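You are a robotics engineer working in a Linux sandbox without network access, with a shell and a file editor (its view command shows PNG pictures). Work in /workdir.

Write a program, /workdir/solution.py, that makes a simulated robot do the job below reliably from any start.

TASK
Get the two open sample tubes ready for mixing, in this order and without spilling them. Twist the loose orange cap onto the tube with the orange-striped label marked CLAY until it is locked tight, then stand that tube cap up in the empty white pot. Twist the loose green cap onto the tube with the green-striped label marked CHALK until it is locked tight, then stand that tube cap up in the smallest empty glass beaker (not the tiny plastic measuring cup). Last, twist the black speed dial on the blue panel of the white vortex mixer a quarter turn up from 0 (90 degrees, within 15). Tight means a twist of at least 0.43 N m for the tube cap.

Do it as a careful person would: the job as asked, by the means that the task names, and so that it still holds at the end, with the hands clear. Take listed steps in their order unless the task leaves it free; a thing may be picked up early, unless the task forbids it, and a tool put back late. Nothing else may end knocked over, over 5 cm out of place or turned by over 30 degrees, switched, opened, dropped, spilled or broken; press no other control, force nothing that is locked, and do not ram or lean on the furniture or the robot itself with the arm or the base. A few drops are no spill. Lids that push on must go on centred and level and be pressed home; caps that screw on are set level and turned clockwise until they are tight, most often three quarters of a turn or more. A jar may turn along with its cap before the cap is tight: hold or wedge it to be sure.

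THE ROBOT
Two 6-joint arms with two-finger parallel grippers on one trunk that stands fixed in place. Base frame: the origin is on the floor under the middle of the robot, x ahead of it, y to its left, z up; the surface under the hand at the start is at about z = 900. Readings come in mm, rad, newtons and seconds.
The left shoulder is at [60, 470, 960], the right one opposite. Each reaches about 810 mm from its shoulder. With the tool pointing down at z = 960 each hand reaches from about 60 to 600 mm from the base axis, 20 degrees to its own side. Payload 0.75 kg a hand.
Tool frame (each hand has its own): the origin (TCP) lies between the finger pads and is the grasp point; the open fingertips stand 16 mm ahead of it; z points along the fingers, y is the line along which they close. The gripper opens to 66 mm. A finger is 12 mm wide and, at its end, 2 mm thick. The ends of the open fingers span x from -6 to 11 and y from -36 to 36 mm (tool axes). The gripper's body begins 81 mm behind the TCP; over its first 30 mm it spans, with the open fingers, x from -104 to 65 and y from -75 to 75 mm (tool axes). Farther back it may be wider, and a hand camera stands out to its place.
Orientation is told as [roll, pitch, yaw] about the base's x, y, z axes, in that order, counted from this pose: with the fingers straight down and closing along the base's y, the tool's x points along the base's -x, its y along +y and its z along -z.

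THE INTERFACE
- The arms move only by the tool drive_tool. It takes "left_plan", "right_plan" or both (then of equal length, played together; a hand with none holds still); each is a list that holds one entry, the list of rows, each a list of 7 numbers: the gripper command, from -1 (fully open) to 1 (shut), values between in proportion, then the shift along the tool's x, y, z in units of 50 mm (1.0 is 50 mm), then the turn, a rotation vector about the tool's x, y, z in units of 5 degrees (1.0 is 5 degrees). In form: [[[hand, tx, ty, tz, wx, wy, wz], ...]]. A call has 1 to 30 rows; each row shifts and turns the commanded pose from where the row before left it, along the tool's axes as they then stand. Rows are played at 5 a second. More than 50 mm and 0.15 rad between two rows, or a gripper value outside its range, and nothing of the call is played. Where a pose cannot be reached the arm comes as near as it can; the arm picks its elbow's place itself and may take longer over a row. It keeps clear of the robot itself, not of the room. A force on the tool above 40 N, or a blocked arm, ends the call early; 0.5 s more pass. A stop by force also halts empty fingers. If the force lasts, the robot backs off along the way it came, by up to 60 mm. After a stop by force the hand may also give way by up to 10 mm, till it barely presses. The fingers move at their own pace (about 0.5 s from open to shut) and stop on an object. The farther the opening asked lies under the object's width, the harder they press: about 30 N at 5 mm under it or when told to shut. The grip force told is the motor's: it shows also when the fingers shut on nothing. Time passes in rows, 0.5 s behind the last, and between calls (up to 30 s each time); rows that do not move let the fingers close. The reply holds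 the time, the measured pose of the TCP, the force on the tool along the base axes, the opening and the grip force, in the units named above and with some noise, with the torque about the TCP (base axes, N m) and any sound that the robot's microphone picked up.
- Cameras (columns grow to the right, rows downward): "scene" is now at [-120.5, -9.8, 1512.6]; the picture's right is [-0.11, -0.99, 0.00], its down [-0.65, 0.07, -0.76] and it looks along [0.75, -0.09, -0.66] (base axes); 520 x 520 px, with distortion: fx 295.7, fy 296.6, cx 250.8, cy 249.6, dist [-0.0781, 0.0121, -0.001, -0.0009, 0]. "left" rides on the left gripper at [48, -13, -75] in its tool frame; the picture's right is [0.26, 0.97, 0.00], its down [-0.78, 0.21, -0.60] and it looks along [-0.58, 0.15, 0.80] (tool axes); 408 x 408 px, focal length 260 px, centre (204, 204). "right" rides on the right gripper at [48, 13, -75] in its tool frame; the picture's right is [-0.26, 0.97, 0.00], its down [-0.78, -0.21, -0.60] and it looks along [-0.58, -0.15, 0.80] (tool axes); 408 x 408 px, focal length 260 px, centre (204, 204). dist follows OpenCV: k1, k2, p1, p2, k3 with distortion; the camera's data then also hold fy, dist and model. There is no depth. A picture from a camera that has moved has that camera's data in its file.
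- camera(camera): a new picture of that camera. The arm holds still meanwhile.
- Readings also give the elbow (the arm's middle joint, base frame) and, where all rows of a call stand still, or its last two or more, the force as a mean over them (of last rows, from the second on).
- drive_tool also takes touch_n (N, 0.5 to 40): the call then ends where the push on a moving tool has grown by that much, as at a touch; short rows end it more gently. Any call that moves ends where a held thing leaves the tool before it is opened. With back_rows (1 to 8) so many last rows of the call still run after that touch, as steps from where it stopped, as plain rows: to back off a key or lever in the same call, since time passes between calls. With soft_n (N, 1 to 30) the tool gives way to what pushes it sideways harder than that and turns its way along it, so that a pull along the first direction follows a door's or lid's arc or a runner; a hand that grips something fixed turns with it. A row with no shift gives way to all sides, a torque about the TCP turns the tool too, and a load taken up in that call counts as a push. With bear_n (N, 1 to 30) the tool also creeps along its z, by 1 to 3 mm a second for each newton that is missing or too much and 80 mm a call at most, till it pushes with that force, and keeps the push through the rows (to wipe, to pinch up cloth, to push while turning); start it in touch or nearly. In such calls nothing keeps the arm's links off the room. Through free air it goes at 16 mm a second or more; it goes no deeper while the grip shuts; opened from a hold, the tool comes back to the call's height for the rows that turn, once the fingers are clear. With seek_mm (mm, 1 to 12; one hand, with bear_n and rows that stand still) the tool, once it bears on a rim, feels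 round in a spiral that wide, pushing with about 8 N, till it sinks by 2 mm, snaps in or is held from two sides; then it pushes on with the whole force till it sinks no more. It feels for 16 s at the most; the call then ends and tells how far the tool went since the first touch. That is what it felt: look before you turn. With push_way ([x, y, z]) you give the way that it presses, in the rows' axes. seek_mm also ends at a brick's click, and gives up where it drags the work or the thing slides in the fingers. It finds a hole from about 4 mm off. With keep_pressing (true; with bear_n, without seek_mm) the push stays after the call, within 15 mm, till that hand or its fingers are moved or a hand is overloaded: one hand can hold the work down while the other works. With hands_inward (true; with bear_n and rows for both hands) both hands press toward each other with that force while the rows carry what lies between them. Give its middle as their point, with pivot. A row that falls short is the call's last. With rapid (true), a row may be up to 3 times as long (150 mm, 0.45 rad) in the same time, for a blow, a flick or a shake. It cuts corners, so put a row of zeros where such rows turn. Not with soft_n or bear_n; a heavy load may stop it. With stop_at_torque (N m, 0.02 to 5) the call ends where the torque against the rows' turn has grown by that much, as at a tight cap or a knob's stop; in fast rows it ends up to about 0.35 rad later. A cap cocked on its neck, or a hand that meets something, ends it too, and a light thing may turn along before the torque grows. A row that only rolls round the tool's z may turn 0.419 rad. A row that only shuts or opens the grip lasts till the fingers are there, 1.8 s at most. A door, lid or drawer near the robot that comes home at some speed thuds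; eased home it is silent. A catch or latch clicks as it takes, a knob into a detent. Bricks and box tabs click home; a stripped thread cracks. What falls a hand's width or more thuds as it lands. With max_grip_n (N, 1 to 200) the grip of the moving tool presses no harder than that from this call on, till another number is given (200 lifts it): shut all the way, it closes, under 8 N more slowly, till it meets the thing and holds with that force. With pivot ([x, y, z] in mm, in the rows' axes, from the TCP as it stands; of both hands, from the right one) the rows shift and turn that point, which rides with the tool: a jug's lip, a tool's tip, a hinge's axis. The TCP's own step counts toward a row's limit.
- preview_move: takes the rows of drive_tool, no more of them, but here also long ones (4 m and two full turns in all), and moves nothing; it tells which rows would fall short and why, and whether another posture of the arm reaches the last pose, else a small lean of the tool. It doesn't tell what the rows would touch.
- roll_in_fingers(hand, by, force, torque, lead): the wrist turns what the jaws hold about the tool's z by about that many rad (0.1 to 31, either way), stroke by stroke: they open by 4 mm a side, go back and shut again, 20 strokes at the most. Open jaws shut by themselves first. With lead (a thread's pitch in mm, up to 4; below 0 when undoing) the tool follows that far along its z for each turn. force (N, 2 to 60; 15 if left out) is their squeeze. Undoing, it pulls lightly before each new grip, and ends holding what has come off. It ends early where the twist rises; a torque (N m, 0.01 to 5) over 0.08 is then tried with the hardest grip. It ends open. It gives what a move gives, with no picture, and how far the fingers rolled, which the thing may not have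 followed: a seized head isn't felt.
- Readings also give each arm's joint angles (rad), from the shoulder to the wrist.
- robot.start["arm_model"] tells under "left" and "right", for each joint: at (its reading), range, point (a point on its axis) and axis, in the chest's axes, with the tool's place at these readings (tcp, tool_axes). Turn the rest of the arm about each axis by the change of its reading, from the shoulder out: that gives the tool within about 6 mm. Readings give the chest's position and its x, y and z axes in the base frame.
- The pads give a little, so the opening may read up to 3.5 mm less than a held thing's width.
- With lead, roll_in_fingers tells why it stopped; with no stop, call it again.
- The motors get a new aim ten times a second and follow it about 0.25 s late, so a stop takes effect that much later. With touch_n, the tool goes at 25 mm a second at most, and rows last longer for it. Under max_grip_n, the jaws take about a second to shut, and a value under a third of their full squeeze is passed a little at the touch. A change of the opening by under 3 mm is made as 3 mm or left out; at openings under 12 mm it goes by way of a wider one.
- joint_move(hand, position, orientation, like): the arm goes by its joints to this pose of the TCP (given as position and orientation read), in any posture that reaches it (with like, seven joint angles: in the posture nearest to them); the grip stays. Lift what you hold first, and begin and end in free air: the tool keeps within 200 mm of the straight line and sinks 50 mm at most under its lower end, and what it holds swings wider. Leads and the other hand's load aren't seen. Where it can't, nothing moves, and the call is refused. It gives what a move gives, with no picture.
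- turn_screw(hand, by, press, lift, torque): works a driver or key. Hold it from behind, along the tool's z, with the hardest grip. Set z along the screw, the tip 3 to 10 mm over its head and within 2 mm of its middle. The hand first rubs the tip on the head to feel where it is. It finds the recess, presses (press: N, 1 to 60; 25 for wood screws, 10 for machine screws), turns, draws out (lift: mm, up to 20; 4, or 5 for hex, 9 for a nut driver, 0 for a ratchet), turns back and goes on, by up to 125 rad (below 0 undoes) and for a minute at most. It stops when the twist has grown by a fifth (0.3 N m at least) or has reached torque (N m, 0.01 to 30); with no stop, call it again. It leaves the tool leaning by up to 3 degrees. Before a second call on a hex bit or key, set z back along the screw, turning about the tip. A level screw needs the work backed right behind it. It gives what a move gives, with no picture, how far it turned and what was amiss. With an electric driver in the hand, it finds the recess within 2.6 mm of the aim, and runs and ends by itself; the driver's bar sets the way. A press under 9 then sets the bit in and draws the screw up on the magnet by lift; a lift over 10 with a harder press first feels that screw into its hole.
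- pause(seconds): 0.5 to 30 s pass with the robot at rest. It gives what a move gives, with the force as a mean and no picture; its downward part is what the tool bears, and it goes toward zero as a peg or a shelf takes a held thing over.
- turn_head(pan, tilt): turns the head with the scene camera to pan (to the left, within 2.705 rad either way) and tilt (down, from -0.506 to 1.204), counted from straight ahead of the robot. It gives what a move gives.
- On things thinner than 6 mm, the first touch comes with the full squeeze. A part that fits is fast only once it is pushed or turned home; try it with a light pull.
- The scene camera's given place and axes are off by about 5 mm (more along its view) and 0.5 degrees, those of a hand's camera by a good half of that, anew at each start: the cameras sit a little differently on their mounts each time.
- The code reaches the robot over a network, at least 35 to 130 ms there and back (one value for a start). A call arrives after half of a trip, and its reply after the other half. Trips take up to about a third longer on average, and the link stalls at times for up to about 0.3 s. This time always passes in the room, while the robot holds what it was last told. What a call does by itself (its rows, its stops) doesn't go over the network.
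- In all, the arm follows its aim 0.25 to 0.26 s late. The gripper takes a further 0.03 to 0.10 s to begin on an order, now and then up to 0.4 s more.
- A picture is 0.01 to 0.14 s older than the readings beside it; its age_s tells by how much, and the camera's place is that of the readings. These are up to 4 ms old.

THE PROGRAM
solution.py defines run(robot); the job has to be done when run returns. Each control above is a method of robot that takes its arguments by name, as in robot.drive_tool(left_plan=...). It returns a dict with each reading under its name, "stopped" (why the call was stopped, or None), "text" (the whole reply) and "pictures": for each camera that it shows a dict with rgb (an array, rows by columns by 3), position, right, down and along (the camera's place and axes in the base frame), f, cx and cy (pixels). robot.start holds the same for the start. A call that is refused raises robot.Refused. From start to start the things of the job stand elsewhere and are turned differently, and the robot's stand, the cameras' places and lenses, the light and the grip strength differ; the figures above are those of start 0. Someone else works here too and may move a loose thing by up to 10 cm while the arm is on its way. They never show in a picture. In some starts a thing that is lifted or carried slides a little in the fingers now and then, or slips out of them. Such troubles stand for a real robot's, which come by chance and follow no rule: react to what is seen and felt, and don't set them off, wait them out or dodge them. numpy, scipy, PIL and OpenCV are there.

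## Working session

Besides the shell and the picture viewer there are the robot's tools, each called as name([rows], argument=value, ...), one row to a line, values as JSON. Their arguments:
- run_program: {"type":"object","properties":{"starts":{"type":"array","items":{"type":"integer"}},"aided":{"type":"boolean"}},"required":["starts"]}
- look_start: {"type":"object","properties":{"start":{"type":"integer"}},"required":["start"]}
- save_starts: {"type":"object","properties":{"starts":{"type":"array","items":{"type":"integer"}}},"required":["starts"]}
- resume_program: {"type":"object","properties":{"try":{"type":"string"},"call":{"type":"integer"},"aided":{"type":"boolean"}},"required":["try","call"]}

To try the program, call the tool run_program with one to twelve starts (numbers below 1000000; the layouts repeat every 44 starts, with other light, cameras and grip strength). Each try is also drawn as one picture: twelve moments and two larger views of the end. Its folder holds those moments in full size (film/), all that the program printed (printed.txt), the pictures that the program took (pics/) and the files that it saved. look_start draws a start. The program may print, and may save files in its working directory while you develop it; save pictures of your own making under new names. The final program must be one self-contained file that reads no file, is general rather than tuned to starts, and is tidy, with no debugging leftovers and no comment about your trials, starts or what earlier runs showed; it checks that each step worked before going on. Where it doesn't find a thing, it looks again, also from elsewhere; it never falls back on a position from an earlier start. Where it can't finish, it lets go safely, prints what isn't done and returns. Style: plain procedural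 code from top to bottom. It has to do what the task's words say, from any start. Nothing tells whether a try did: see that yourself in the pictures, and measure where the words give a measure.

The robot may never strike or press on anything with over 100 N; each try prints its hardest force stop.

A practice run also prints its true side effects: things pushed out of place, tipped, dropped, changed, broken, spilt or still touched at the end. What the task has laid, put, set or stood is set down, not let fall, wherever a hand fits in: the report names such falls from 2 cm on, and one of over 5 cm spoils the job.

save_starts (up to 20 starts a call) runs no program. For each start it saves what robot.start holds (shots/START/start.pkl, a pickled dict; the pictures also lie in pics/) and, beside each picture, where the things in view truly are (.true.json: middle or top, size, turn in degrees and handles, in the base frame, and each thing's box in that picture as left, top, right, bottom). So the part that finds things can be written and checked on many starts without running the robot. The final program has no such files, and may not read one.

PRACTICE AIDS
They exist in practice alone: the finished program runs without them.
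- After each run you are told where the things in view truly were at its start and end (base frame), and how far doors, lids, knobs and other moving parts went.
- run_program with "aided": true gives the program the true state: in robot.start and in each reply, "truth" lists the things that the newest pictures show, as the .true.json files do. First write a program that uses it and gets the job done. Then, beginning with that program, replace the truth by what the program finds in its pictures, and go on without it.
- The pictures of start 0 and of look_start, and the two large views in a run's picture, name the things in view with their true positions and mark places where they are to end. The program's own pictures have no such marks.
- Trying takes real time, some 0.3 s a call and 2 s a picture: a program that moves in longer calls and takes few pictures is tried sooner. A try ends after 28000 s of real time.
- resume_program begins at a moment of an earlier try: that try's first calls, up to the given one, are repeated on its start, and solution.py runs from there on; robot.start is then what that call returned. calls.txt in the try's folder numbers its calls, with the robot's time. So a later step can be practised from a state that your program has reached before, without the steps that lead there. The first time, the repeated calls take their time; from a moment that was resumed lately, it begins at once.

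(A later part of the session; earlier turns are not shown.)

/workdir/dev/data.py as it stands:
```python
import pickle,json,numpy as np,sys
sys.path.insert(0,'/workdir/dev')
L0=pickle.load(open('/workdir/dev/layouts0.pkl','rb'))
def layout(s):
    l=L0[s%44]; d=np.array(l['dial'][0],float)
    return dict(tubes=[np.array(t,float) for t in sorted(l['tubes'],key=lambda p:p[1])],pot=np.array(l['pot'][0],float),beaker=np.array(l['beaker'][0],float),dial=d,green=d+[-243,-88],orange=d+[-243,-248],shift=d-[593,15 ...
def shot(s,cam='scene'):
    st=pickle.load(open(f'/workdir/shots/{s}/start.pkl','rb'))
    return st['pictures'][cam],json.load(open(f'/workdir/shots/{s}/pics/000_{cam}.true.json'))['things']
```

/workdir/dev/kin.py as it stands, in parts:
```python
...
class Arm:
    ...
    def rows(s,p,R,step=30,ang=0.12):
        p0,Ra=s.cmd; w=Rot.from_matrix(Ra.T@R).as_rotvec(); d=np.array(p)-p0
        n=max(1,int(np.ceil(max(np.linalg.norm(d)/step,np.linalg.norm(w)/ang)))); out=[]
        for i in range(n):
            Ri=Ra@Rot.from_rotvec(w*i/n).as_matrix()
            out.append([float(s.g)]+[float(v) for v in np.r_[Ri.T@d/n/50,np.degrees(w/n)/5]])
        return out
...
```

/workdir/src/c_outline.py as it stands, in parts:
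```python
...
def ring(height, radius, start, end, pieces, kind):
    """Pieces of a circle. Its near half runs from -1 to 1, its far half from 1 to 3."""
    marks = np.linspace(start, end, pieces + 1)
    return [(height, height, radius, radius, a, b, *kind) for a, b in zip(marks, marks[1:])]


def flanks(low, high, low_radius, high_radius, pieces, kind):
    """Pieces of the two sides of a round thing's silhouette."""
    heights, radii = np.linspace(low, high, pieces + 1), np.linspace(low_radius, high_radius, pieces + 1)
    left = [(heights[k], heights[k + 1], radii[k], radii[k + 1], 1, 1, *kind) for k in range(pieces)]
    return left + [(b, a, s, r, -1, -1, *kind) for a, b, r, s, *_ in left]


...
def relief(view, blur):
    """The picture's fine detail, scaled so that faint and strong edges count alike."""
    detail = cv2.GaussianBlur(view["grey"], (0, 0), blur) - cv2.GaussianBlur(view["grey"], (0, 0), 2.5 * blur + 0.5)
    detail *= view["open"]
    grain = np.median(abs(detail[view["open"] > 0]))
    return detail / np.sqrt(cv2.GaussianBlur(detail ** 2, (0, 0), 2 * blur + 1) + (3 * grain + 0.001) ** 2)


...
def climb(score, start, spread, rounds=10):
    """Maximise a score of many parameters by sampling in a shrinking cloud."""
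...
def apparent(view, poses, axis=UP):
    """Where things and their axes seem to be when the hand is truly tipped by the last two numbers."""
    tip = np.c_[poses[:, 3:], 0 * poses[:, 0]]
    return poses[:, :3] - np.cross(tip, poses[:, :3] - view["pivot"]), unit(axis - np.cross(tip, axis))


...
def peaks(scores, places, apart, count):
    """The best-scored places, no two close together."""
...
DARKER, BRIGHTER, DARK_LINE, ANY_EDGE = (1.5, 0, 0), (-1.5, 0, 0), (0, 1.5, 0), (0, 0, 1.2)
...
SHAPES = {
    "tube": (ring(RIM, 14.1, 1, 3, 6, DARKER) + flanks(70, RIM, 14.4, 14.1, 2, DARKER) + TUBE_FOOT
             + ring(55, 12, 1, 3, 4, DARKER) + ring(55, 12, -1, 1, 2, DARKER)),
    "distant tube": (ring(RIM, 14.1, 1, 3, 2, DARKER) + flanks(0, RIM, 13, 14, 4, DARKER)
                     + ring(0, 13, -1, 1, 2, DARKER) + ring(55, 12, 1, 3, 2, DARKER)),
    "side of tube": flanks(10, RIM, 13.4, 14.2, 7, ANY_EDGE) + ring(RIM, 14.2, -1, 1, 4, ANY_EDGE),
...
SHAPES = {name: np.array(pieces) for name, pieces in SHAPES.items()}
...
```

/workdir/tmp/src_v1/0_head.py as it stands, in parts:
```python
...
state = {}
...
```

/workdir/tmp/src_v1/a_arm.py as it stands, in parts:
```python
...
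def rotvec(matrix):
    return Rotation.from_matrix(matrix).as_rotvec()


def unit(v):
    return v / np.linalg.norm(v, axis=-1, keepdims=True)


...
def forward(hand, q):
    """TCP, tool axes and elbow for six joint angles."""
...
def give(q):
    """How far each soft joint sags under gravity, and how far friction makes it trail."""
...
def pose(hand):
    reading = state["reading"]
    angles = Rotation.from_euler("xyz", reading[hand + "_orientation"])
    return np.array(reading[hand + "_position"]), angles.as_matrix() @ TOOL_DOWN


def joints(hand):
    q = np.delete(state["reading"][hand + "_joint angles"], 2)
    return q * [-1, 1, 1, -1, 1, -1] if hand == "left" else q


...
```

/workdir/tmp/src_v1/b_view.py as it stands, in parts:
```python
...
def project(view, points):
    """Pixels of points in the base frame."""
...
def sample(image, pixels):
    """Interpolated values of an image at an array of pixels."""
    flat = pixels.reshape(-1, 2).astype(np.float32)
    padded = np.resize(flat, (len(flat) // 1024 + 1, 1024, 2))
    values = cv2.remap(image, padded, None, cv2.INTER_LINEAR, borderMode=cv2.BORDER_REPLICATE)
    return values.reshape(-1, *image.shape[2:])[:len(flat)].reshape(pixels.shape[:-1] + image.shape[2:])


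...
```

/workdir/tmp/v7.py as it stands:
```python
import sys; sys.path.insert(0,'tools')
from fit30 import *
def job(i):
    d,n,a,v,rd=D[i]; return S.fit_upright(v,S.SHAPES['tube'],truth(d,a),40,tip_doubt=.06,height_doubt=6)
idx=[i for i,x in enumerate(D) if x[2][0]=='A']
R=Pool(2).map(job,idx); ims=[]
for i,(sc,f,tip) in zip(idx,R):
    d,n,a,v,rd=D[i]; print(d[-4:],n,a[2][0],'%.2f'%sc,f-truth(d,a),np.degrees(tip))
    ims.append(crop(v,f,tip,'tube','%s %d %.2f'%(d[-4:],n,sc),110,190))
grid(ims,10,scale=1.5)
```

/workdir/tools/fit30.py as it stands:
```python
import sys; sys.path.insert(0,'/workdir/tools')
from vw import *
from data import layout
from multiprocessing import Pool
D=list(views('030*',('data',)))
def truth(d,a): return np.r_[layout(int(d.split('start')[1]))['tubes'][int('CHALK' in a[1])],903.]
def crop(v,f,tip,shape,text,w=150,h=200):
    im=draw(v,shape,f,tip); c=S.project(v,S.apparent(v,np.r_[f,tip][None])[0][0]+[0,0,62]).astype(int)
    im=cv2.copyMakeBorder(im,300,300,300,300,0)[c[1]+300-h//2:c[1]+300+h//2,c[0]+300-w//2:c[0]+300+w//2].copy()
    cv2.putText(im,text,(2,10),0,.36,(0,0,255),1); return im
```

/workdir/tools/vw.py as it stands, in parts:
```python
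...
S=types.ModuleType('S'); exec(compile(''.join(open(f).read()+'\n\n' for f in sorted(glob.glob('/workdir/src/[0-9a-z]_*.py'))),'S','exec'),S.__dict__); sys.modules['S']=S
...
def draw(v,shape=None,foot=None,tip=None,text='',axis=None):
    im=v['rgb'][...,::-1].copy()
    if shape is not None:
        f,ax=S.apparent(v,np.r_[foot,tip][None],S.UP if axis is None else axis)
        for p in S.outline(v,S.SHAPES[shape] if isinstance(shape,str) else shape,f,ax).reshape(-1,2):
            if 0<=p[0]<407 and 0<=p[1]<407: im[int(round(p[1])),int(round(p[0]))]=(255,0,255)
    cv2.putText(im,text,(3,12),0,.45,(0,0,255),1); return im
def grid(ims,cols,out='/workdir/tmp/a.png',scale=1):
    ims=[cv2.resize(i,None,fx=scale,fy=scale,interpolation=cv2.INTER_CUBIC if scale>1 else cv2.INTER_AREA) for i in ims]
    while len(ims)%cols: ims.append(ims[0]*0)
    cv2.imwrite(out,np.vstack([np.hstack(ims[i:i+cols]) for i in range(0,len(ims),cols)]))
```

View /workdir/tmp/a.png

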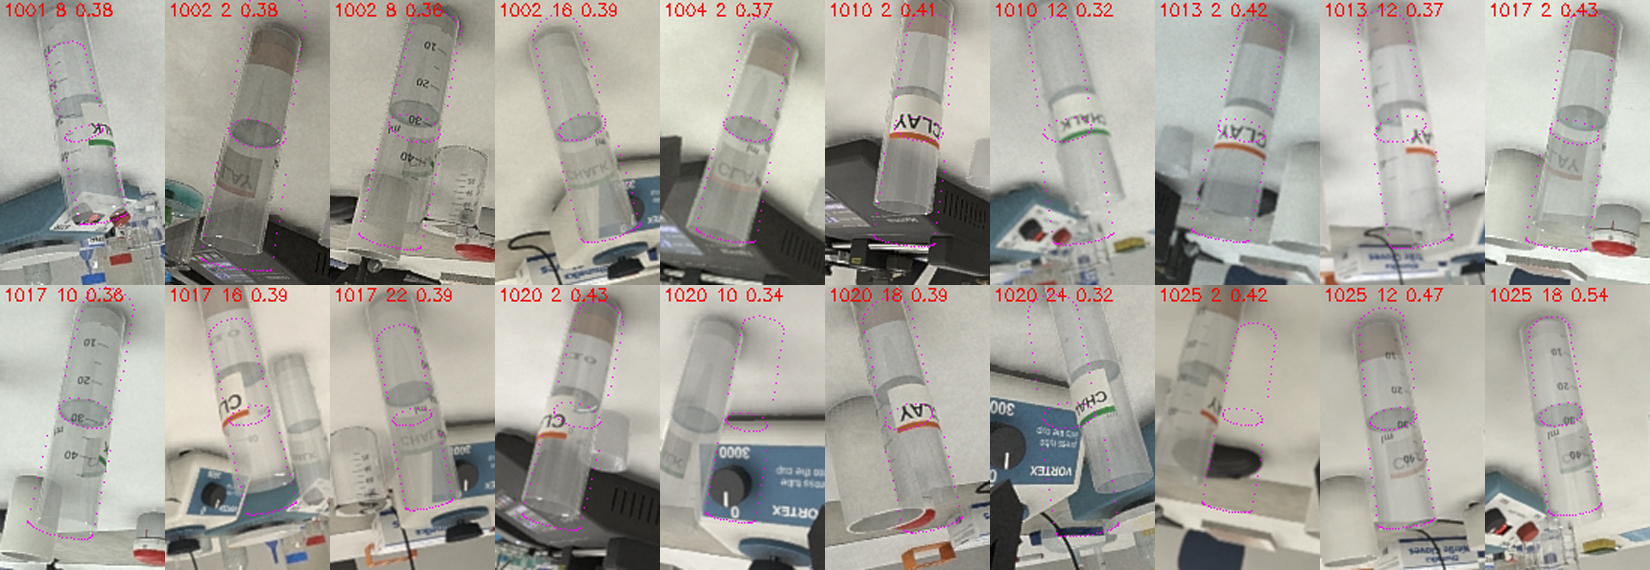

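```bash
cd /workdir; cat > tmp/v8.py <<'E'
import sys; sys.path.insert(0,'tools')
from fit30 import *
ims=[[],[]]
for tag,sel in (('A',[('1001',8),('1002',2),('1010',12),('1020',10)]),('C',[('1002',4),('1013',4)])):
  for d,n,a,v,rd in D:
    if (d[-4:],n) in sel:
        c=cv2.GaussianBlur(v['colours'],(0,0),1.2); b=c[...,2]-c[...,0]; b-=np.median(b[(v['grey']>np.percentile(v['grey'],60))])
        ims[0].append(draw(v)[:260,70:330]); ims[1].append(cv2.cvtColor(np.clip(128+b*1500,0,255).astype(np.uint8),8)[:260,70:330])
grid(ims[0]+ims[1],6)
E
python3 tmp/v8.py
```

```text
(no output)
```

View /workdir/tmp/a.png

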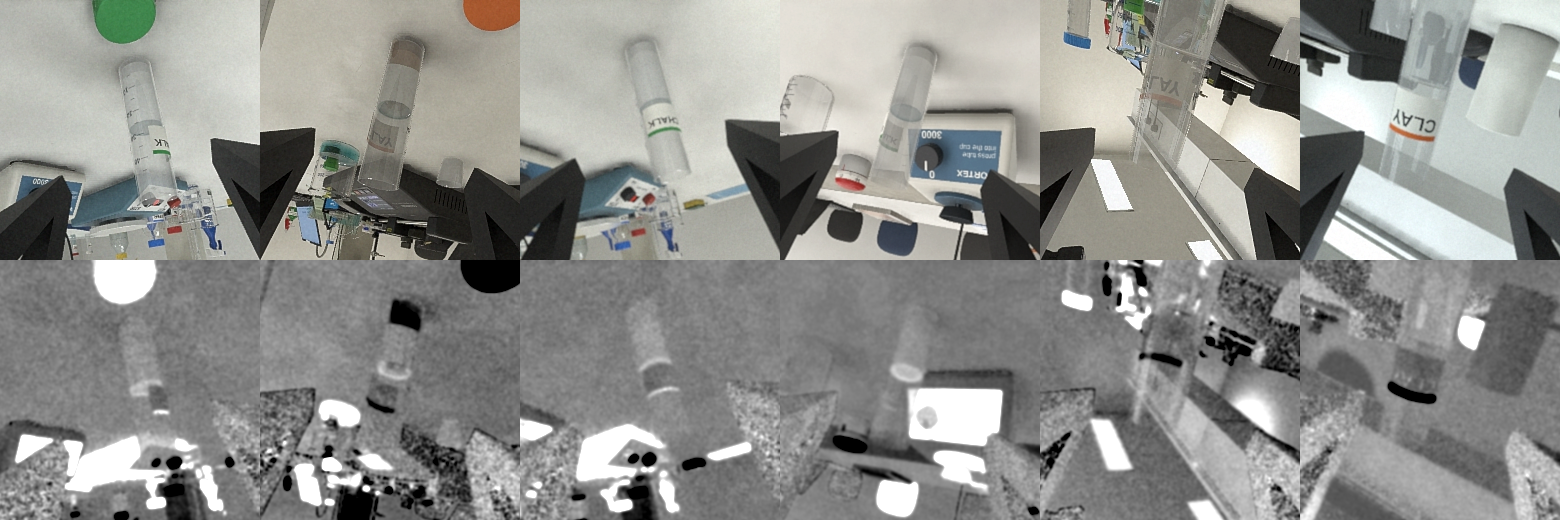

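```bash
cd /workdir; cat > tools/ev2.py <<'E'
import sys; sys.path.insert(0,'/workdir/tools')
from fit30 import *
P=dict(n=7,coh=1.0)
def outline(view, shape, feet, axes):
    shares = np.linspace(0, 1, P['n'])
    height, radius, mark = (shape[:, k, None] + (shape[:, k + 1] - shape[:, k])[:, None] * shares for k in (0, 2, 4))
    toward = view["place"] - feet
    toward = toward - axes * (toward * axes).sum(1, keepdims=True)
    distance = np.linalg.norm(toward, axis=1)[:, None, None]
    graze = np.arccos(np.minimum(1.1 * radius.max() / distance, 0.98))
    angle = graze * np.clip(mark, -1, 1) + (np.pi - graze) * np.maximum(mark - 1, 0)
    frame = np.stack([S.unit(toward), np.cross(axes, S.unit(toward)), axes], 1)
    local = np.stack(np.broadcast_arrays(radius * np.cos(angle), radius * np.sin(angle), height), -1)
    return S.project(view, feet[:, None, None] + local @ frame[:, None])
def evidence(view, detail, width, shape, feet, axes):
    pixels = outline(view, shape, feet, axes).astype(np.float32)
    along = np.diff(pixels, axis=2)
    length = np.linalg.norm(along, axis=-1) + 1e-6
    middles = pixels[:, :, :-1] + along / 2
    o = along[..., ::-1] * np.float32([-width, width]) / length[..., None]
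    inside, on, outside = (S.sample(detail, middles + k * o) for k in (-1, 0, 1))
    s, l = (outside - inside) / 2, (outside + inside) / 3 - on / 1.5
    step, line = s.mean(2), l.mean(2)
    strength = shape[:, 6] * step + shape[:, 7] * line + shape[:, 8] * np.hypot(step, line)
    m2 = step**2 + line**2
    coh = m2 / (m2 + P['coh']*(s.var(2) + l.var(2)) + 1e-4)
    weight = np.sqrt(length.sum(2))
    return (weight * np.tanh(strength) * coh).sum(1) / weight.sum(1)
S.evidence=evidence; S.outline=outline
from S import ring,flanks,DARKER,BRIGHTER,DARK_LINE,ANY_EDGE
ANY=(0,0,1.8)
S.SHAPES['t2']=np.array(flanks(0,110,13.0,14.2,7,ANY)+ring(0,13,-1,1,3,ANY)+ring(110,14.1,1,3,3,ANY)+ring(55,12.3,1,3,2,DARKER)+ring(55,12.3,-1,1,2,DARKER))
E
sed -e 's/from fit30/from ev2/' -e "s/'tube'/'t2'/g" tmp/v7.py > tmp/v9.py; time python3 tmp/v9.py
```

```text
1001 8 r 0.45 [ 2.   1.  -6.1] [-0.9 -0.7]
1002 2 l 0.49 [-1.4  9.7 -6.1] [-1.3 -0.4]
1002 8 l 0.49 [-1.2  9.5 -8.4] [ 1.  -0.9]
1002 16 r 0.57 [-2.1 -3.  -4.1] [4.2 2.8]
1004 2 l 0.61 [-17.5  -8.    4.7] [0.8 6.1]
1010 2 l 0.54 [-0.5 11.2 -7.1] [ 2.9 -2.6]
1010 12 r 0.44 [-4.9  0.6 -6.3] [2.  2.7]
1013 2 l 0.53 [ 4.  -4.3 -9. ] [-2.2  0.7]
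1013 12 r 0.54 [ 3.3 -6.6 -5.5] [-1.9 -2.7]
1017 2 l 0.58 [  3.3  10.5 -14. ] [0.2 1.3]
1017 10 l 0.54 [  2.8   9.  -14.1] [ 2.6 -0. ]
1017 16 r 0.59 [-3.1 -2.2 -9.1] [0.6 0.5]
1017 22 r 0.60 [ 3.1  2.7 -6.1] [0.7 2.8]
1020 2 l 0.59 [-5.7  4.6 -9.1] [-0.1  2.6]
1020 10 l 0.58 [ 2.3 -9.3 -9.5] [-0.6  0.9]
1020 18 r 0.40 [ 1.9 -3.2  1.8] [2.9 0.7]
1020 24 r 0.39 [ 7.6 -4.2 -1.7] [ 4.3 -0. ]
1025 2 l 0.51 [-4.7 -4.4 -1.2] [-0.6  3.1]
1025 12 r 0.66 [-0.2 -2.2 -0. ] [-1.1 -1. ]
1025 18 r 0.63 [-0.3  2.4  0.7] [-1.2 -0.8]
real	0m22.483s
user	0m32.800s
sys	0m5.085s
```

View /workdir/tmp/a.png

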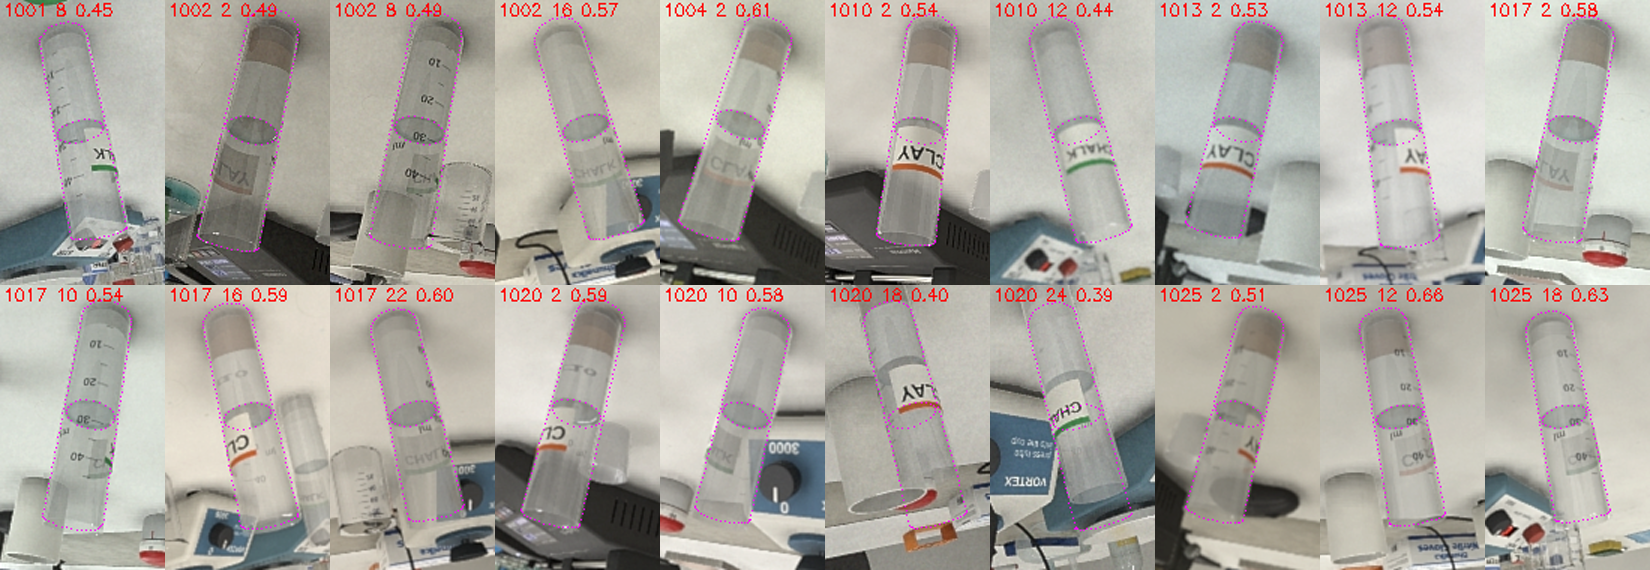

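```bash
cd /workdir; cat >> tools/ev2.py <<'E'
def heavy(view, shape, guess, reach, tip=(0.,0.), tip_doubt=.07, height_doubt=9, N=12, K=10, seed=0, allfits=False):
    prior, doubt = np.r_[guess, tip], np.array([0.7 * reach, 0.7 * reach, height_doubt, tip_doubt, tip_doubt])
    pixel = np.linalg.norm(guess + shape[:, 0].mean() * S.UP - view["place"]) / view["focal"][0]
    soft, sharp = (view, S.relief(view, 1.3), 2.2), (view, S.relief(view, 0.7), 1.2)
    def score(poses, picture=sharp):
        return evidence(*picture, shape, *S.apparent(view, poses)) - 0.012 * (((poses - prior) / doubt) ** 2).sum(1)
    random = np.random.default_rng(seed)
    tries = prior + doubt * random.normal(0, 0.8, (1000 * N, 5))
    rough = np.concatenate([score(b, soft) for b in np.split(tries, N)])
    spread, fits = np.r_[3 * pixel, 3 * pixel, 0.5 * doubt[2:]], []
    for _, start in S.peaks(rough, tries, 5 * pixel, K):
        start = S.climb(lambda poses: score(poses, soft), start, spread, 6)[0]
        fits.append(S.climb(score, start, 0.5 * spread))
    best, value = max(fits, key=lambda fit: fit[1])
    if allfits: return fits
    return value, best[:3], best[3:]
E
cat > tmp/v10.py <<'E'
import sys; sys.path.insert(0,'tools')
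from ev2 import *
def job(i):
    d,n,a,v,rd=D[i]; return heavy(v,S.SHAPES['t2'],truth(d,a)-[0,0,4],36)
R=Pool(2).map(job,range(len(D))); pickle.dump(R,open('tmp/lab30.pkl','wb'))
for tags,out,sz,cols,sc in ((['down','low'],'a',(70,130),14,1.65),(['slant','B'],'b',(110,200),15,1.0),(['C','E'],'c',(130,260),14,0.9)):
  ims=[]
  for tag in tags:
    for i,(s,f,tip) in enumerate(R):
        d,n,a,v,rd=D[i]
        if a[0]==tag: ims.append(crop(v,f,tip,'t2','%s %d %.2f'%(d[-2:],n,s),*sz))
  grid(ims,cols,scale=sc,out='tmp/%s.png'%out)
E
time python3 tmp/v10.py
```

```text
real	6m1.095s
user	10m13.825s
sys	1m7.503s
```

View /workdir/tmp/a.png

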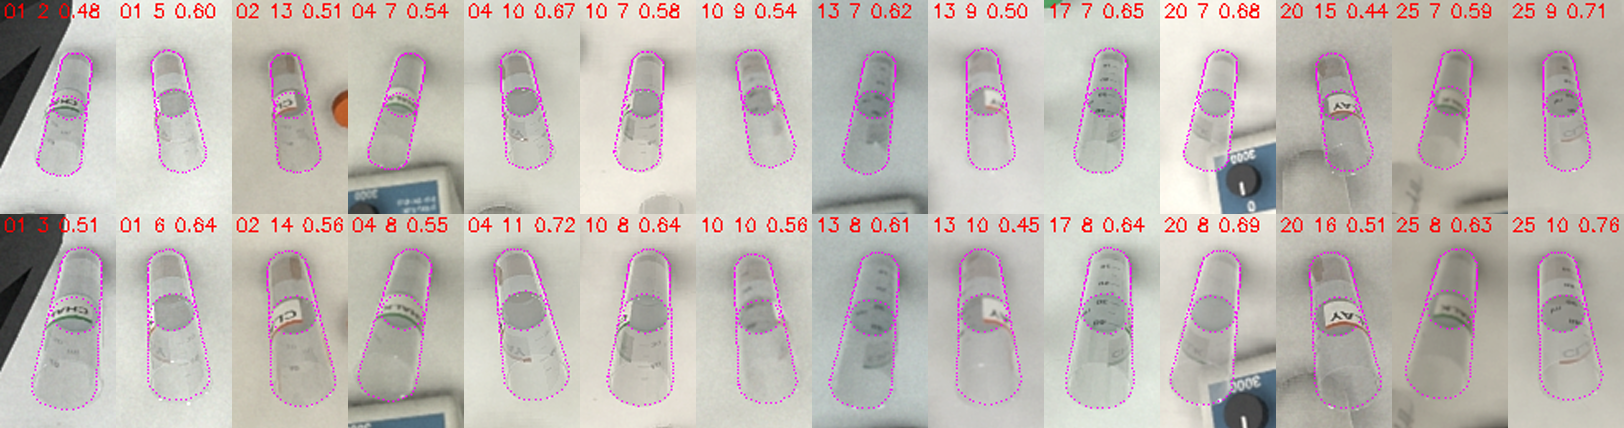

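View /workdir/tmp/b.png

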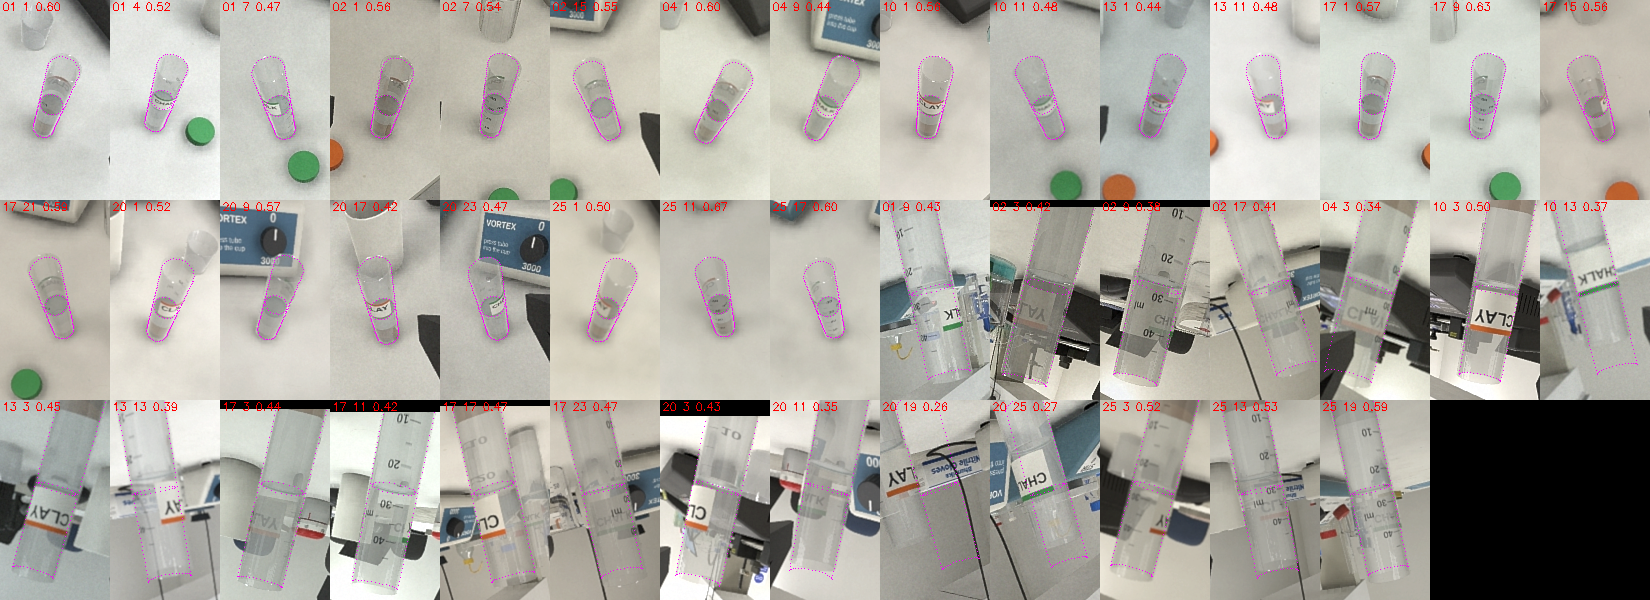

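View /workdir/tmp/c.png

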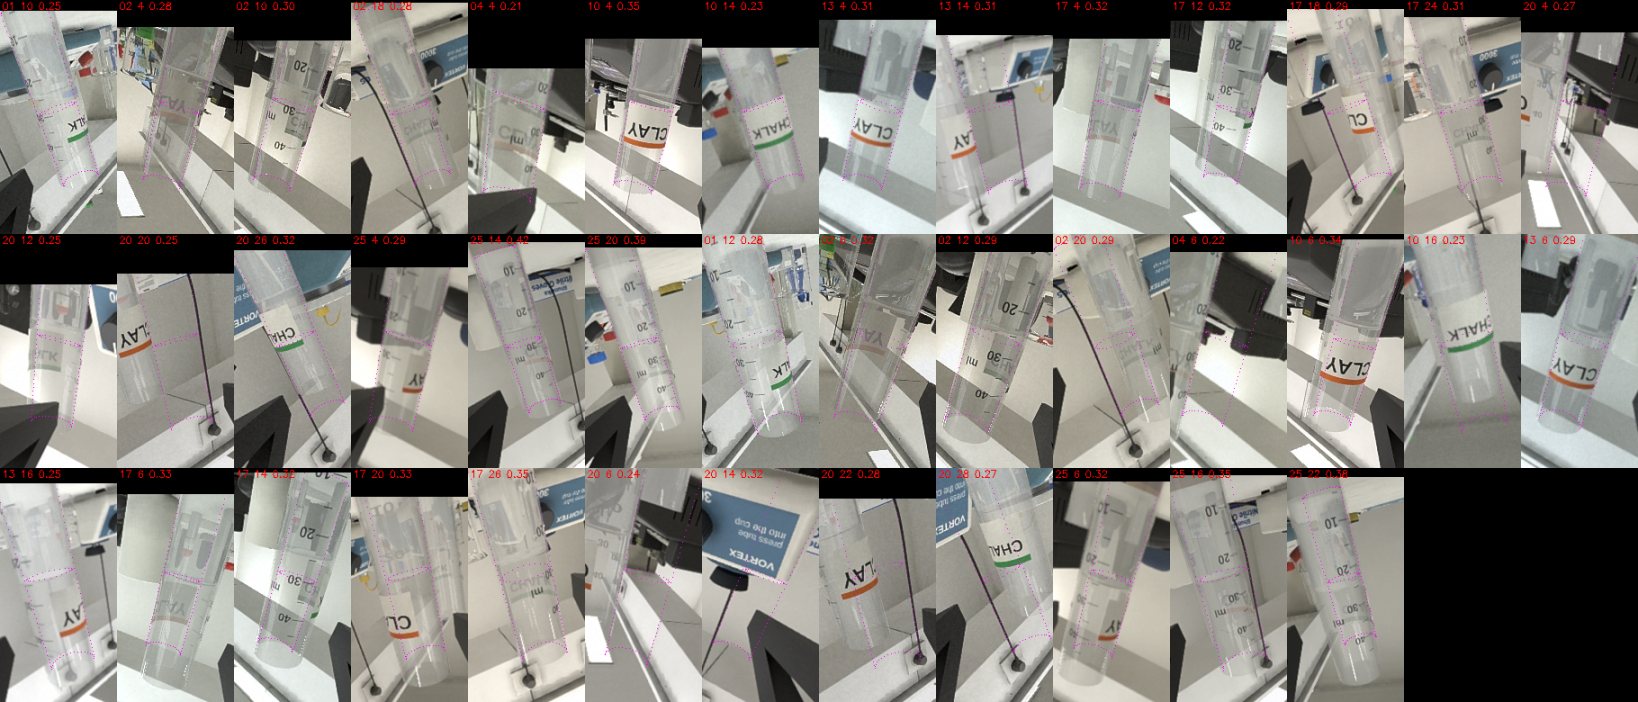

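```bash
cd /workdir; cat > tmp/v11.py <<'E'
import sys; sys.path.insert(0,'tools')
from ev2 import *
R=pickle.load(open('tmp/lab30.pkl','rb')); rows={}
for (d,n,a,v,rd),(s,f,tip) in zip(D,R):
    if a[0] in 'ABCDE':
        h=a[2]; S.state['reading']=rd; p,A=S.pose(h); fw=S.unit(A[:,2]*[1,1,0]); lat=np.cross(S.UP,fw)
        g=S.apparent(v,np.r_[f,tip][None]); m=g[0][0]+68*g[1][0]; e=f-truth(d,a)
        rows.setdefault((d[-4:],h[0],a[1][:3]),[]).append('%s%2d[%3.0f%4.0f%4.0f|%4.1f%5.1f]'%(a[0],s*100,e@lat,e@fw,e[2],np.degrees(tip@fw[:2]),np.degrees(tip@lat[:2])))
for k,r in rows.items(): print(*k,*r)
E
python3 tmp/v11.py
```

```text
1001 r CHA A49[ -1   2 -12|-0.7  3.0] B43[ -4   3  -6|-1.2  3.3] C24[ -6  14   4| 0.9  2.1] D23[ -4   2  -6|-1.0  1.9] E27[ -3  -4  -2|-0.6  0.5]
1002 l CLA A55[  4   1 -15|-0.3 -0.2] B42[  8   2  -9|-0.8  0.3] C27[  9  20   5| 0.1  1.5] D35[  8   4 -10|-1.1 -2.0] E31[ 10   7   5|-0.4  0.3]
1002 l CHA A53[  5  -9 -14| 0.2  2.7] B37[  6   4  -8|-0.8 -0.8] C30[ 10  19   1|-1.6 -1.4] D31[ 12  17   7|-0.8  2.9] E29[  8  12  -3|-1.7 -1.8]
1002 r CHA A58[ -1  -4  -5| 5.1  0.1] B40[ -0   6  -1| 5.5  4.4] C28[ -2  14   7| 2.1  3.7] D30[-26  21  10| 3.4  2.1] E28[-11  21  15| 3.7  1.3]
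1004 l CLA A61[-18  -6   4|-4.0  4.8] B34[-38  -1   2|-3.8  3.0] C20[-45   3  -4|-4.3  1.0] D29[-43   9  -1|-4.6  1.2] E22[-16  26  -2|-4.0  4.4]
1010 l CLA A55[  7  -9  -7| 3.9  0.7] B49[ 15   5  -6| 4.4  0.1] C35[ 18   7  -4| 2.1  1.5] D36[ 23  14  -5| 3.1  2.2] E33[ 25  25   0| 2.3  4.3]
1010 r CHA A47[  5  -5 -14| 3.1  3.0] B36[ 15  16   5| 2.4  2.5] C22[ 19  23  -6| 2.6 -1.2] D22[ -9  33  -1| 3.8  1.1] E22[ 16  -1   7| 1.9  2.3]
1013 l CLA A55[ -2   3 -12|-2.5  1.2] B45[  3   8  -3|-1.9  1.4] C31[  3   5   6|-0.4 -0.3] D39[  1  -1   3|-1.8  2.8] E29[  4   8   5|-0.1  0.2]
1013 r CLA A56[-10   0 -13|-4.4  2.1] B39[-13   3   1|-4.9  0.6] C31[ 15   7  -0|-2.0 -0.5] D31[-11  -8  -8|-4.0  1.1] E24[-12  11  -6|-3.2  0.8]
1017 l CLA A63[ 11  -2 -15|-0.4  1.8] B43[ 15   3  -9| 1.5  1.8] C31[ 16  11  -1| 2.2  0.5] D32[ 15   9   1| 2.6 -0.0] E32[ 17  56  -3| 1.6  2.7]
1017 l CHA A59[  8  -6 -15| 1.7  2.3] B41[ 13  -1 -12| 2.7  1.2] C31[ 21  37   9| 2.5  4.7] D33[ 22  24  -1| 1.2  0.8] E32[ 20  46   6|-0.3  2.8]
1017 r CLA A62[  2  -3 -15| 1.1  1.8] B46[  9   1 -11| 0.3  2.1] C29[ -1   4   1| 3.1  3.1] D33[ 11   7   7|-0.2  1.7] E33[ 13  30  -4| 0.2  0.3]
1017 r CHA A61[  2   2  -7| 1.8  3.0] B46[  5   8   1|-0.4  0.6] C30[ 10  -0   3| 0.3  0.7] D34[ -3  -7  15| 0.8  5.8] E34[ 10   0  11| 0.3 -1.1]
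1020 l CLA A61[ -5  -7 -10|-2.6  1.1] B43[-20   4  -4|-0.6 -3.4] C26[  1   3  -1| 0.7  2.3] D30[-25  32  10|-0.5  4.0] E23[  2  12   4| 0.2  3.8]
1020 l CHA A61[ -7   7 -12|-1.7  1.5] B35[-25  10   5|-0.3  0.4] C24[-35  18   0| 0.2  2.3] D32[-32  32   5| 1.2  3.0] E31[ 47  18  -3|-2.5  4.2]
1020 r CLA A44[ -3  -7 -22| 2.9  0.3] B26[ 18  29   3| 4.4  0.3] C25[ 32   2  -1| 0.5  2.4] D33[ 13  13   1| 1.2  1.9] E28[ 17   7  -3| 1.5 -0.5]
1020 r CHA A50[ -6 -11 -19| 3.3 -0.2] B26[ -1  33  -6| 3.5  0.4] C32[-15  14   0| 4.6 -1.2] D22[-25   2   4| 5.5  0.8] E27[-15  18   7| 7.2  3.1]
1025 l CLA A51[ -7   0  -6|-3.0  3.5] B51[-12   5  -0|-3.4  3.8] C28[-15  -6  -0|-1.9  3.3] D38[ -9  26  10|-2.4  1.2] E31[-10  28   1|-1.5  4.1]
1025 r CLA A65[ -2  -2  -0|-1.5  0.3] B53[ -9  -5   5|-1.7  2.4] C42[-16  22  12|-0.3  0.2] D39[-14  12  -3|-1.6  2.9] E34[ -8  -8  -3|-1.5  2.3]
1025 r CHA A65[  1   1  -5|-0.9  4.1] B58[ -8   2  -2|-1.1  3.9] C39[-15  10  -1|-0.8  3.7] D46[-10  -5   2|-0.8  3.0] E38[-11  55   6|-0.2  2.9]
```

```bash
cd /workdir; cat > tmp/v12.py <<'E'
import sys; sys.path.insert(0,'tools')
from ev2 import *
from scipy.optimize import least_squares
R=pickle.load(open('tmp/lab30.pkl','rb')); G={}
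for (d,n,a,v,rd),(s,f,tip) in zip(D,R):
    if (a[0] in ('down','low','slant','A')) or (a[0]=='B' and s>.385) or (a[0] in 'CD' and s>.345):
        h=a[2]; S.state['reading']=rd; q=S.joints(h); g=S.apparent(v,np.r_[f,tip][None])
        pts=g[0][0]+np.outer([0,110],g[1][0]); loc=(pts-v['place'])@v['axes']
        G.setdefault((d[-4:],h),[]).append(dict(tag=a[0],q=q,h=h,T=truth(d,a)-[0,0,3],place=v['place'],axes=v['axes'],loc=loc,pose=S.pose(h)))
def pred(o,x):
    q=o['q']; sag,_=S.give(q); dq=x[:6].copy(); dq[1]+=x[6]*sag[1]
    p0,A0,_=S.forward(o['h'],q); p1,A1,_=S.forward(o['h'],q+dq); Rm=A1@A0.T
    place=p1+Rm@(o['place']-p0)+x[7:10]; axes=Rm@o['axes']
    return (o['T']+np.outer([0,110],S.UP)-place)@axes
def res1(o,x):
    l=pred(o,x); m=o['loc']; px=260*(l[:,:2]/l[:,2:]-m[:,:2]/m[:,2:])
    return np.r_[px.ravel()/(1.5 if o['tag'] not in 'CD' else 8),np.log(np.linalg.norm(l.mean(0))/np.linalg.norm(m.mean(0)))/(0.025 if o['tag'] not in 'CD' else .1)]
for name,sig in (('joints',[.04]*6+[1e-4,1e-2,1e-2,1e-2]),('joints+flex+base',[.04]*6+[1,3,3,3])):
  print(name); sig=np.array(sig)
  for k,O in G.items():
    if len(O)<4: continue
    fun=lambda x:np.r_[np.concatenate([res1(o,x) for o in O]),x/sig]
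    r=least_squares(fun,np.zeros(10),x_scale=sig,loss='soft_l1')
    rr=np.array([res1(o,r.x) for o in O]); r0=np.array([res1(o,0*r.x) for o in O])
    print(k[0],k[1][0],len(O),'rms px %.1f -> %.1f'%(1.5*r0[:,:4].std(),1.5*np.sqrt((rr[:,:4]**2).mean())),'dist%% %.1f'%(2.5*rr[:,4].mean()),np.degrees(r.x[:6]),r.x[6:] if name!='joints' else '')
E
python3 tmp/v12.py
```

```text
joints
1001 l 4 rms px 25.9 -> 1.2 dist% -0.8 [-1.5  0.3 -0.5  7.   3.3 -4.5] 
1001 r 5 rms px 3.4 -> 2.4 dist% -0.2 [ 0.1 -0.   0.3 -0.8 -0.2 -0.7] 
1002 l 6 rms px 9.4 -> 3.0 dist% -1.9 [-0.6 -0.3  0.4  0.5 -1.3 -0.6] 
1002 r 5 rms px 10.9 -> 1.1 dist% 0.3 [-0.2 -0.9  1.1  1.9 -2.4  3.1] 
1004 l 5 rms px 14.0 -> 1.2 dist% -2.3 [ 2.1  0.1 -0.4 -4.4  2.2 -1. ] 
1010 l 7 rms px 7.3 -> 1.5 dist% 1.5 [-0.7 -0.1  0.2  2.3 -0.8  2.3] 
1010 r 4 rms px 5.6 -> 2.2 dist% -1.9 [-1.1  0.  -0.3  3.1  0.9  0.6] 
1013 l 6 rms px 5.6 -> 1.5 dist% -1.0 [ 0.2 -1.8  2.5 -0.  -2.6 -2.7] 
1013 r 5 rms px 7.1 -> 4.0 dist% -1.3 [ 0.6  0.9 -0.5 -1.8 -0.5 -3.8] 
1017 l 8 rms px 11.0 -> 1.7 dist% 1.3 [-0.9 -0.5  0.5  1.5 -1.3  1.5] 
1017 r 6 rms px 7.8 -> 2.2 dist% -0.7 [-0.5 -0.7  0.6  2.  -0.5 -1.3] 
1020 l 7 rms px 12.9 -> 1.9 dist% -0.9 [ 1.5 -0.2  0.4 -4.2 -0.2  2.4] 
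1020 r 6 rms px 18.6 -> 2.2 dist% 0.9 [ 0.5 -0.8  1.4  1.2 -4.4  2.9] 
1025 l 6 rms px 8.5 -> 2.4 dist% -0.2 [ 1.  -0.8  1.4 -2.6 -1.4 -2.2] 
1025 r 12 rms px 7.0 -> 3.1 dist% -0.8 [ 0.4  0.6 -0.3 -1.8  0.3 -0.1] 
joints+flex+base
1001 l 4 rms px 25.9 -> 1.1 dist% -1.2 [-1.7  0.1 -0.4  7.   3.2 -4.3] [ 0.1  2.3  0.5 -1.3]
1001 r 5 rms px 3.4 -> 1.9 dist% 0.8 [ 0.5 -0.6  0.1 -0.7  0.1 -0.8] [ 0.5  2.2 -3.2  1.8]
1002 l 6 rms px 9.4 -> 2.9 dist% -1.7 [-0.4 -0.8  0.5  0.6 -1.4 -0.6] [ 0.3 -2.1 -1.6  1.4]
1002 r 5 rms px 10.9 -> 1.1 dist% 0.1 [-0.3 -0.6  1.   1.9 -2.4  3.2] [-0.1 -1.3  0.6  0.1]
1004 l 5 rms px 14.0 -> 1.2 dist% -2.2 [ 2.1 -0.4 -0.2 -4.3  2.3 -1.2] [ 0.2 -0.4 -1.4 -0.7]
1010 l 7 rms px 7.3 -> 1.3 dist% 1.8 [-0.8 -0.   0.3  2.3 -0.8  2.3] [0.  1.1 1.3 1.8]
1010 r 4 rms px 5.6 -> 1.3 dist% -0.1 [-0.9 -1.5  0.2  3.4  0.2  0.1] [ 0.7  0.8 -6.   0.6]
1013 l 6 rms px 5.6 -> 1.1 dist% -0.3 [-0.1 -1.4  1.9  0.  -2.3 -2. ] [0.1 0.4 4.3 0.8]
1013 r 5 rms px 7.1 -> 3.7 dist% -1.0 [ 0.6  2.3 -0.3 -1.7 -0.3 -3.6] [-1.6  1.2  1.5  0.8]
1017 l 8 rms px 11.0 -> 1.4 dist% 1.4 [-0.7 -0.2 -0.1  1.5 -1.1  1.5] [ 0.2 -2.8  0.9  1.8]
1017 r 6 rms px 7.8 -> 1.8 dist% -0.0 [-0.4 -1.1  0.4  1.8 -0.7 -1.3] [ 0.6 -0.9 -2.3  1.6]
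1020 l 7 rms px 12.9 -> 1.6 dist% -0.1 [ 1.5 -0.9  0.7 -4.2 -0.4  2.5] [ 0.3 -0.3  1.6  0.2]
1020 r 6 rms px 18.6 -> 1.4 dist% 2.3 [ 0.2 -0.8  1.4  1.1 -4.7  2.7] [ 0.2 -6.   0.8  3.8]
1025 l 6 rms px 8.5 -> 1.4 dist% 1.8 [ 0.7 -0.3  0.6 -2.8 -1.4 -1. ] [-0.  -1.4  8.5  1.6]
1025 r 12 rms px 7.0 -> 2.4 dist% -1.4 [ 0.6  2.1 -0.5 -2.   0.3 -0.3] [-0.7  1.9 -0.9  2. ]
```

```bash
cd /workdir
cat > tmp/v13.py <<'E'
import sys; sys.path.insert(0,'tools')
from vw import *
log=pickle.load(open('runs/028_start42/log.pkl','rb'))
for h in S.HANDS:
    E=[];Q=[]
    for n,k,r in log:
        if 'clock' in r:
            S.state['reading']=r; p,A=S.pose(h); f=S.forward(h,S.joints(h)); E.append(np.r_[f[0]-p,np.degrees(S.rotvec(f[1]@A.T))]); Q.append(S.joints(h))
    E=np.array(E); np.set_printoptions(precision=2); print(h,E.mean(0),E.std(0),abs(E).max(0))
    Q=np.array(Q); d=np.diff(Q,axis=0); still=abs(d).max(1)<0.01; print(' joint noise',1000*d[still].std(0))
st=pickle.load(open('shots/0/start.pkl','rb')); print([ (j['range']) for j in st['arm_model']['right']['joints']] if 'joints' in st['arm_model']['right'] else str(st['arm_model']['right'])[:900])
E
python3 tmp/v13.py
```

```text
left [-0.03  0.07  0.01  0.03  0.01 -0.03] [0.27 0.23 0.38 0.06 0.07 0.06] [0.85 0.72 1.4  0.19 0.24 0.18]
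 joint noise [1.23 1.01 1.36 1.38 1.12 1.74]
right [ 0.02 -0.03  0.03 -0.02 -0.    0.03] [0.25 0.23 0.37 0.06 0.07 0.06] [0.65 0.68 1.13 0.17 0.18 0.19]
 joint noise [1.35 1.13 1.45 1.03 1.19 0.83]
{'at': [-0.75171, -0.21363, 0.0, 1.43117, -0.00157, 1.95494, -0.75189], 'range': [[-3.05433, 3.05433], [-1.81514, 1.22173], [0.0, 0.0], [0.03491, 3.10669], [-3.05433, 3.05433], [-1.8326, 2.19911], [-3.05433, 3.05433]], 'point': [[60.0, -470.0, -48.1], [60.0, -470.0, 0.0], [60.0, -470.0, 0.0], [56.0, -466.3, 305.8], [193.1, -594.4, 375.0], [261.7, -658.5, 409.6], [259.2, -656.4, 304.9]], 'axis': [[0.0, 0.0, 1.0], [0.6828, 0.7306, 0.0], [0.0, 0.0, 0.0], [0.6828, 0.7306, 0.0], [0.6855, -0.6407, 0.3459], [0.6832, 0.7302, -0.0014], [-0.0235, 0.0201, -0.9995]], 'slides': [False, False, False, False, False, False, False], 'tcp': [257.1, -654.5, 209.9], 'tool_axes': [[-0.9997, 0.0008, 0.0227], [0.0013, 0.9998, 0.02], [-0.0227, 0.0201, -0.9995]]}
```

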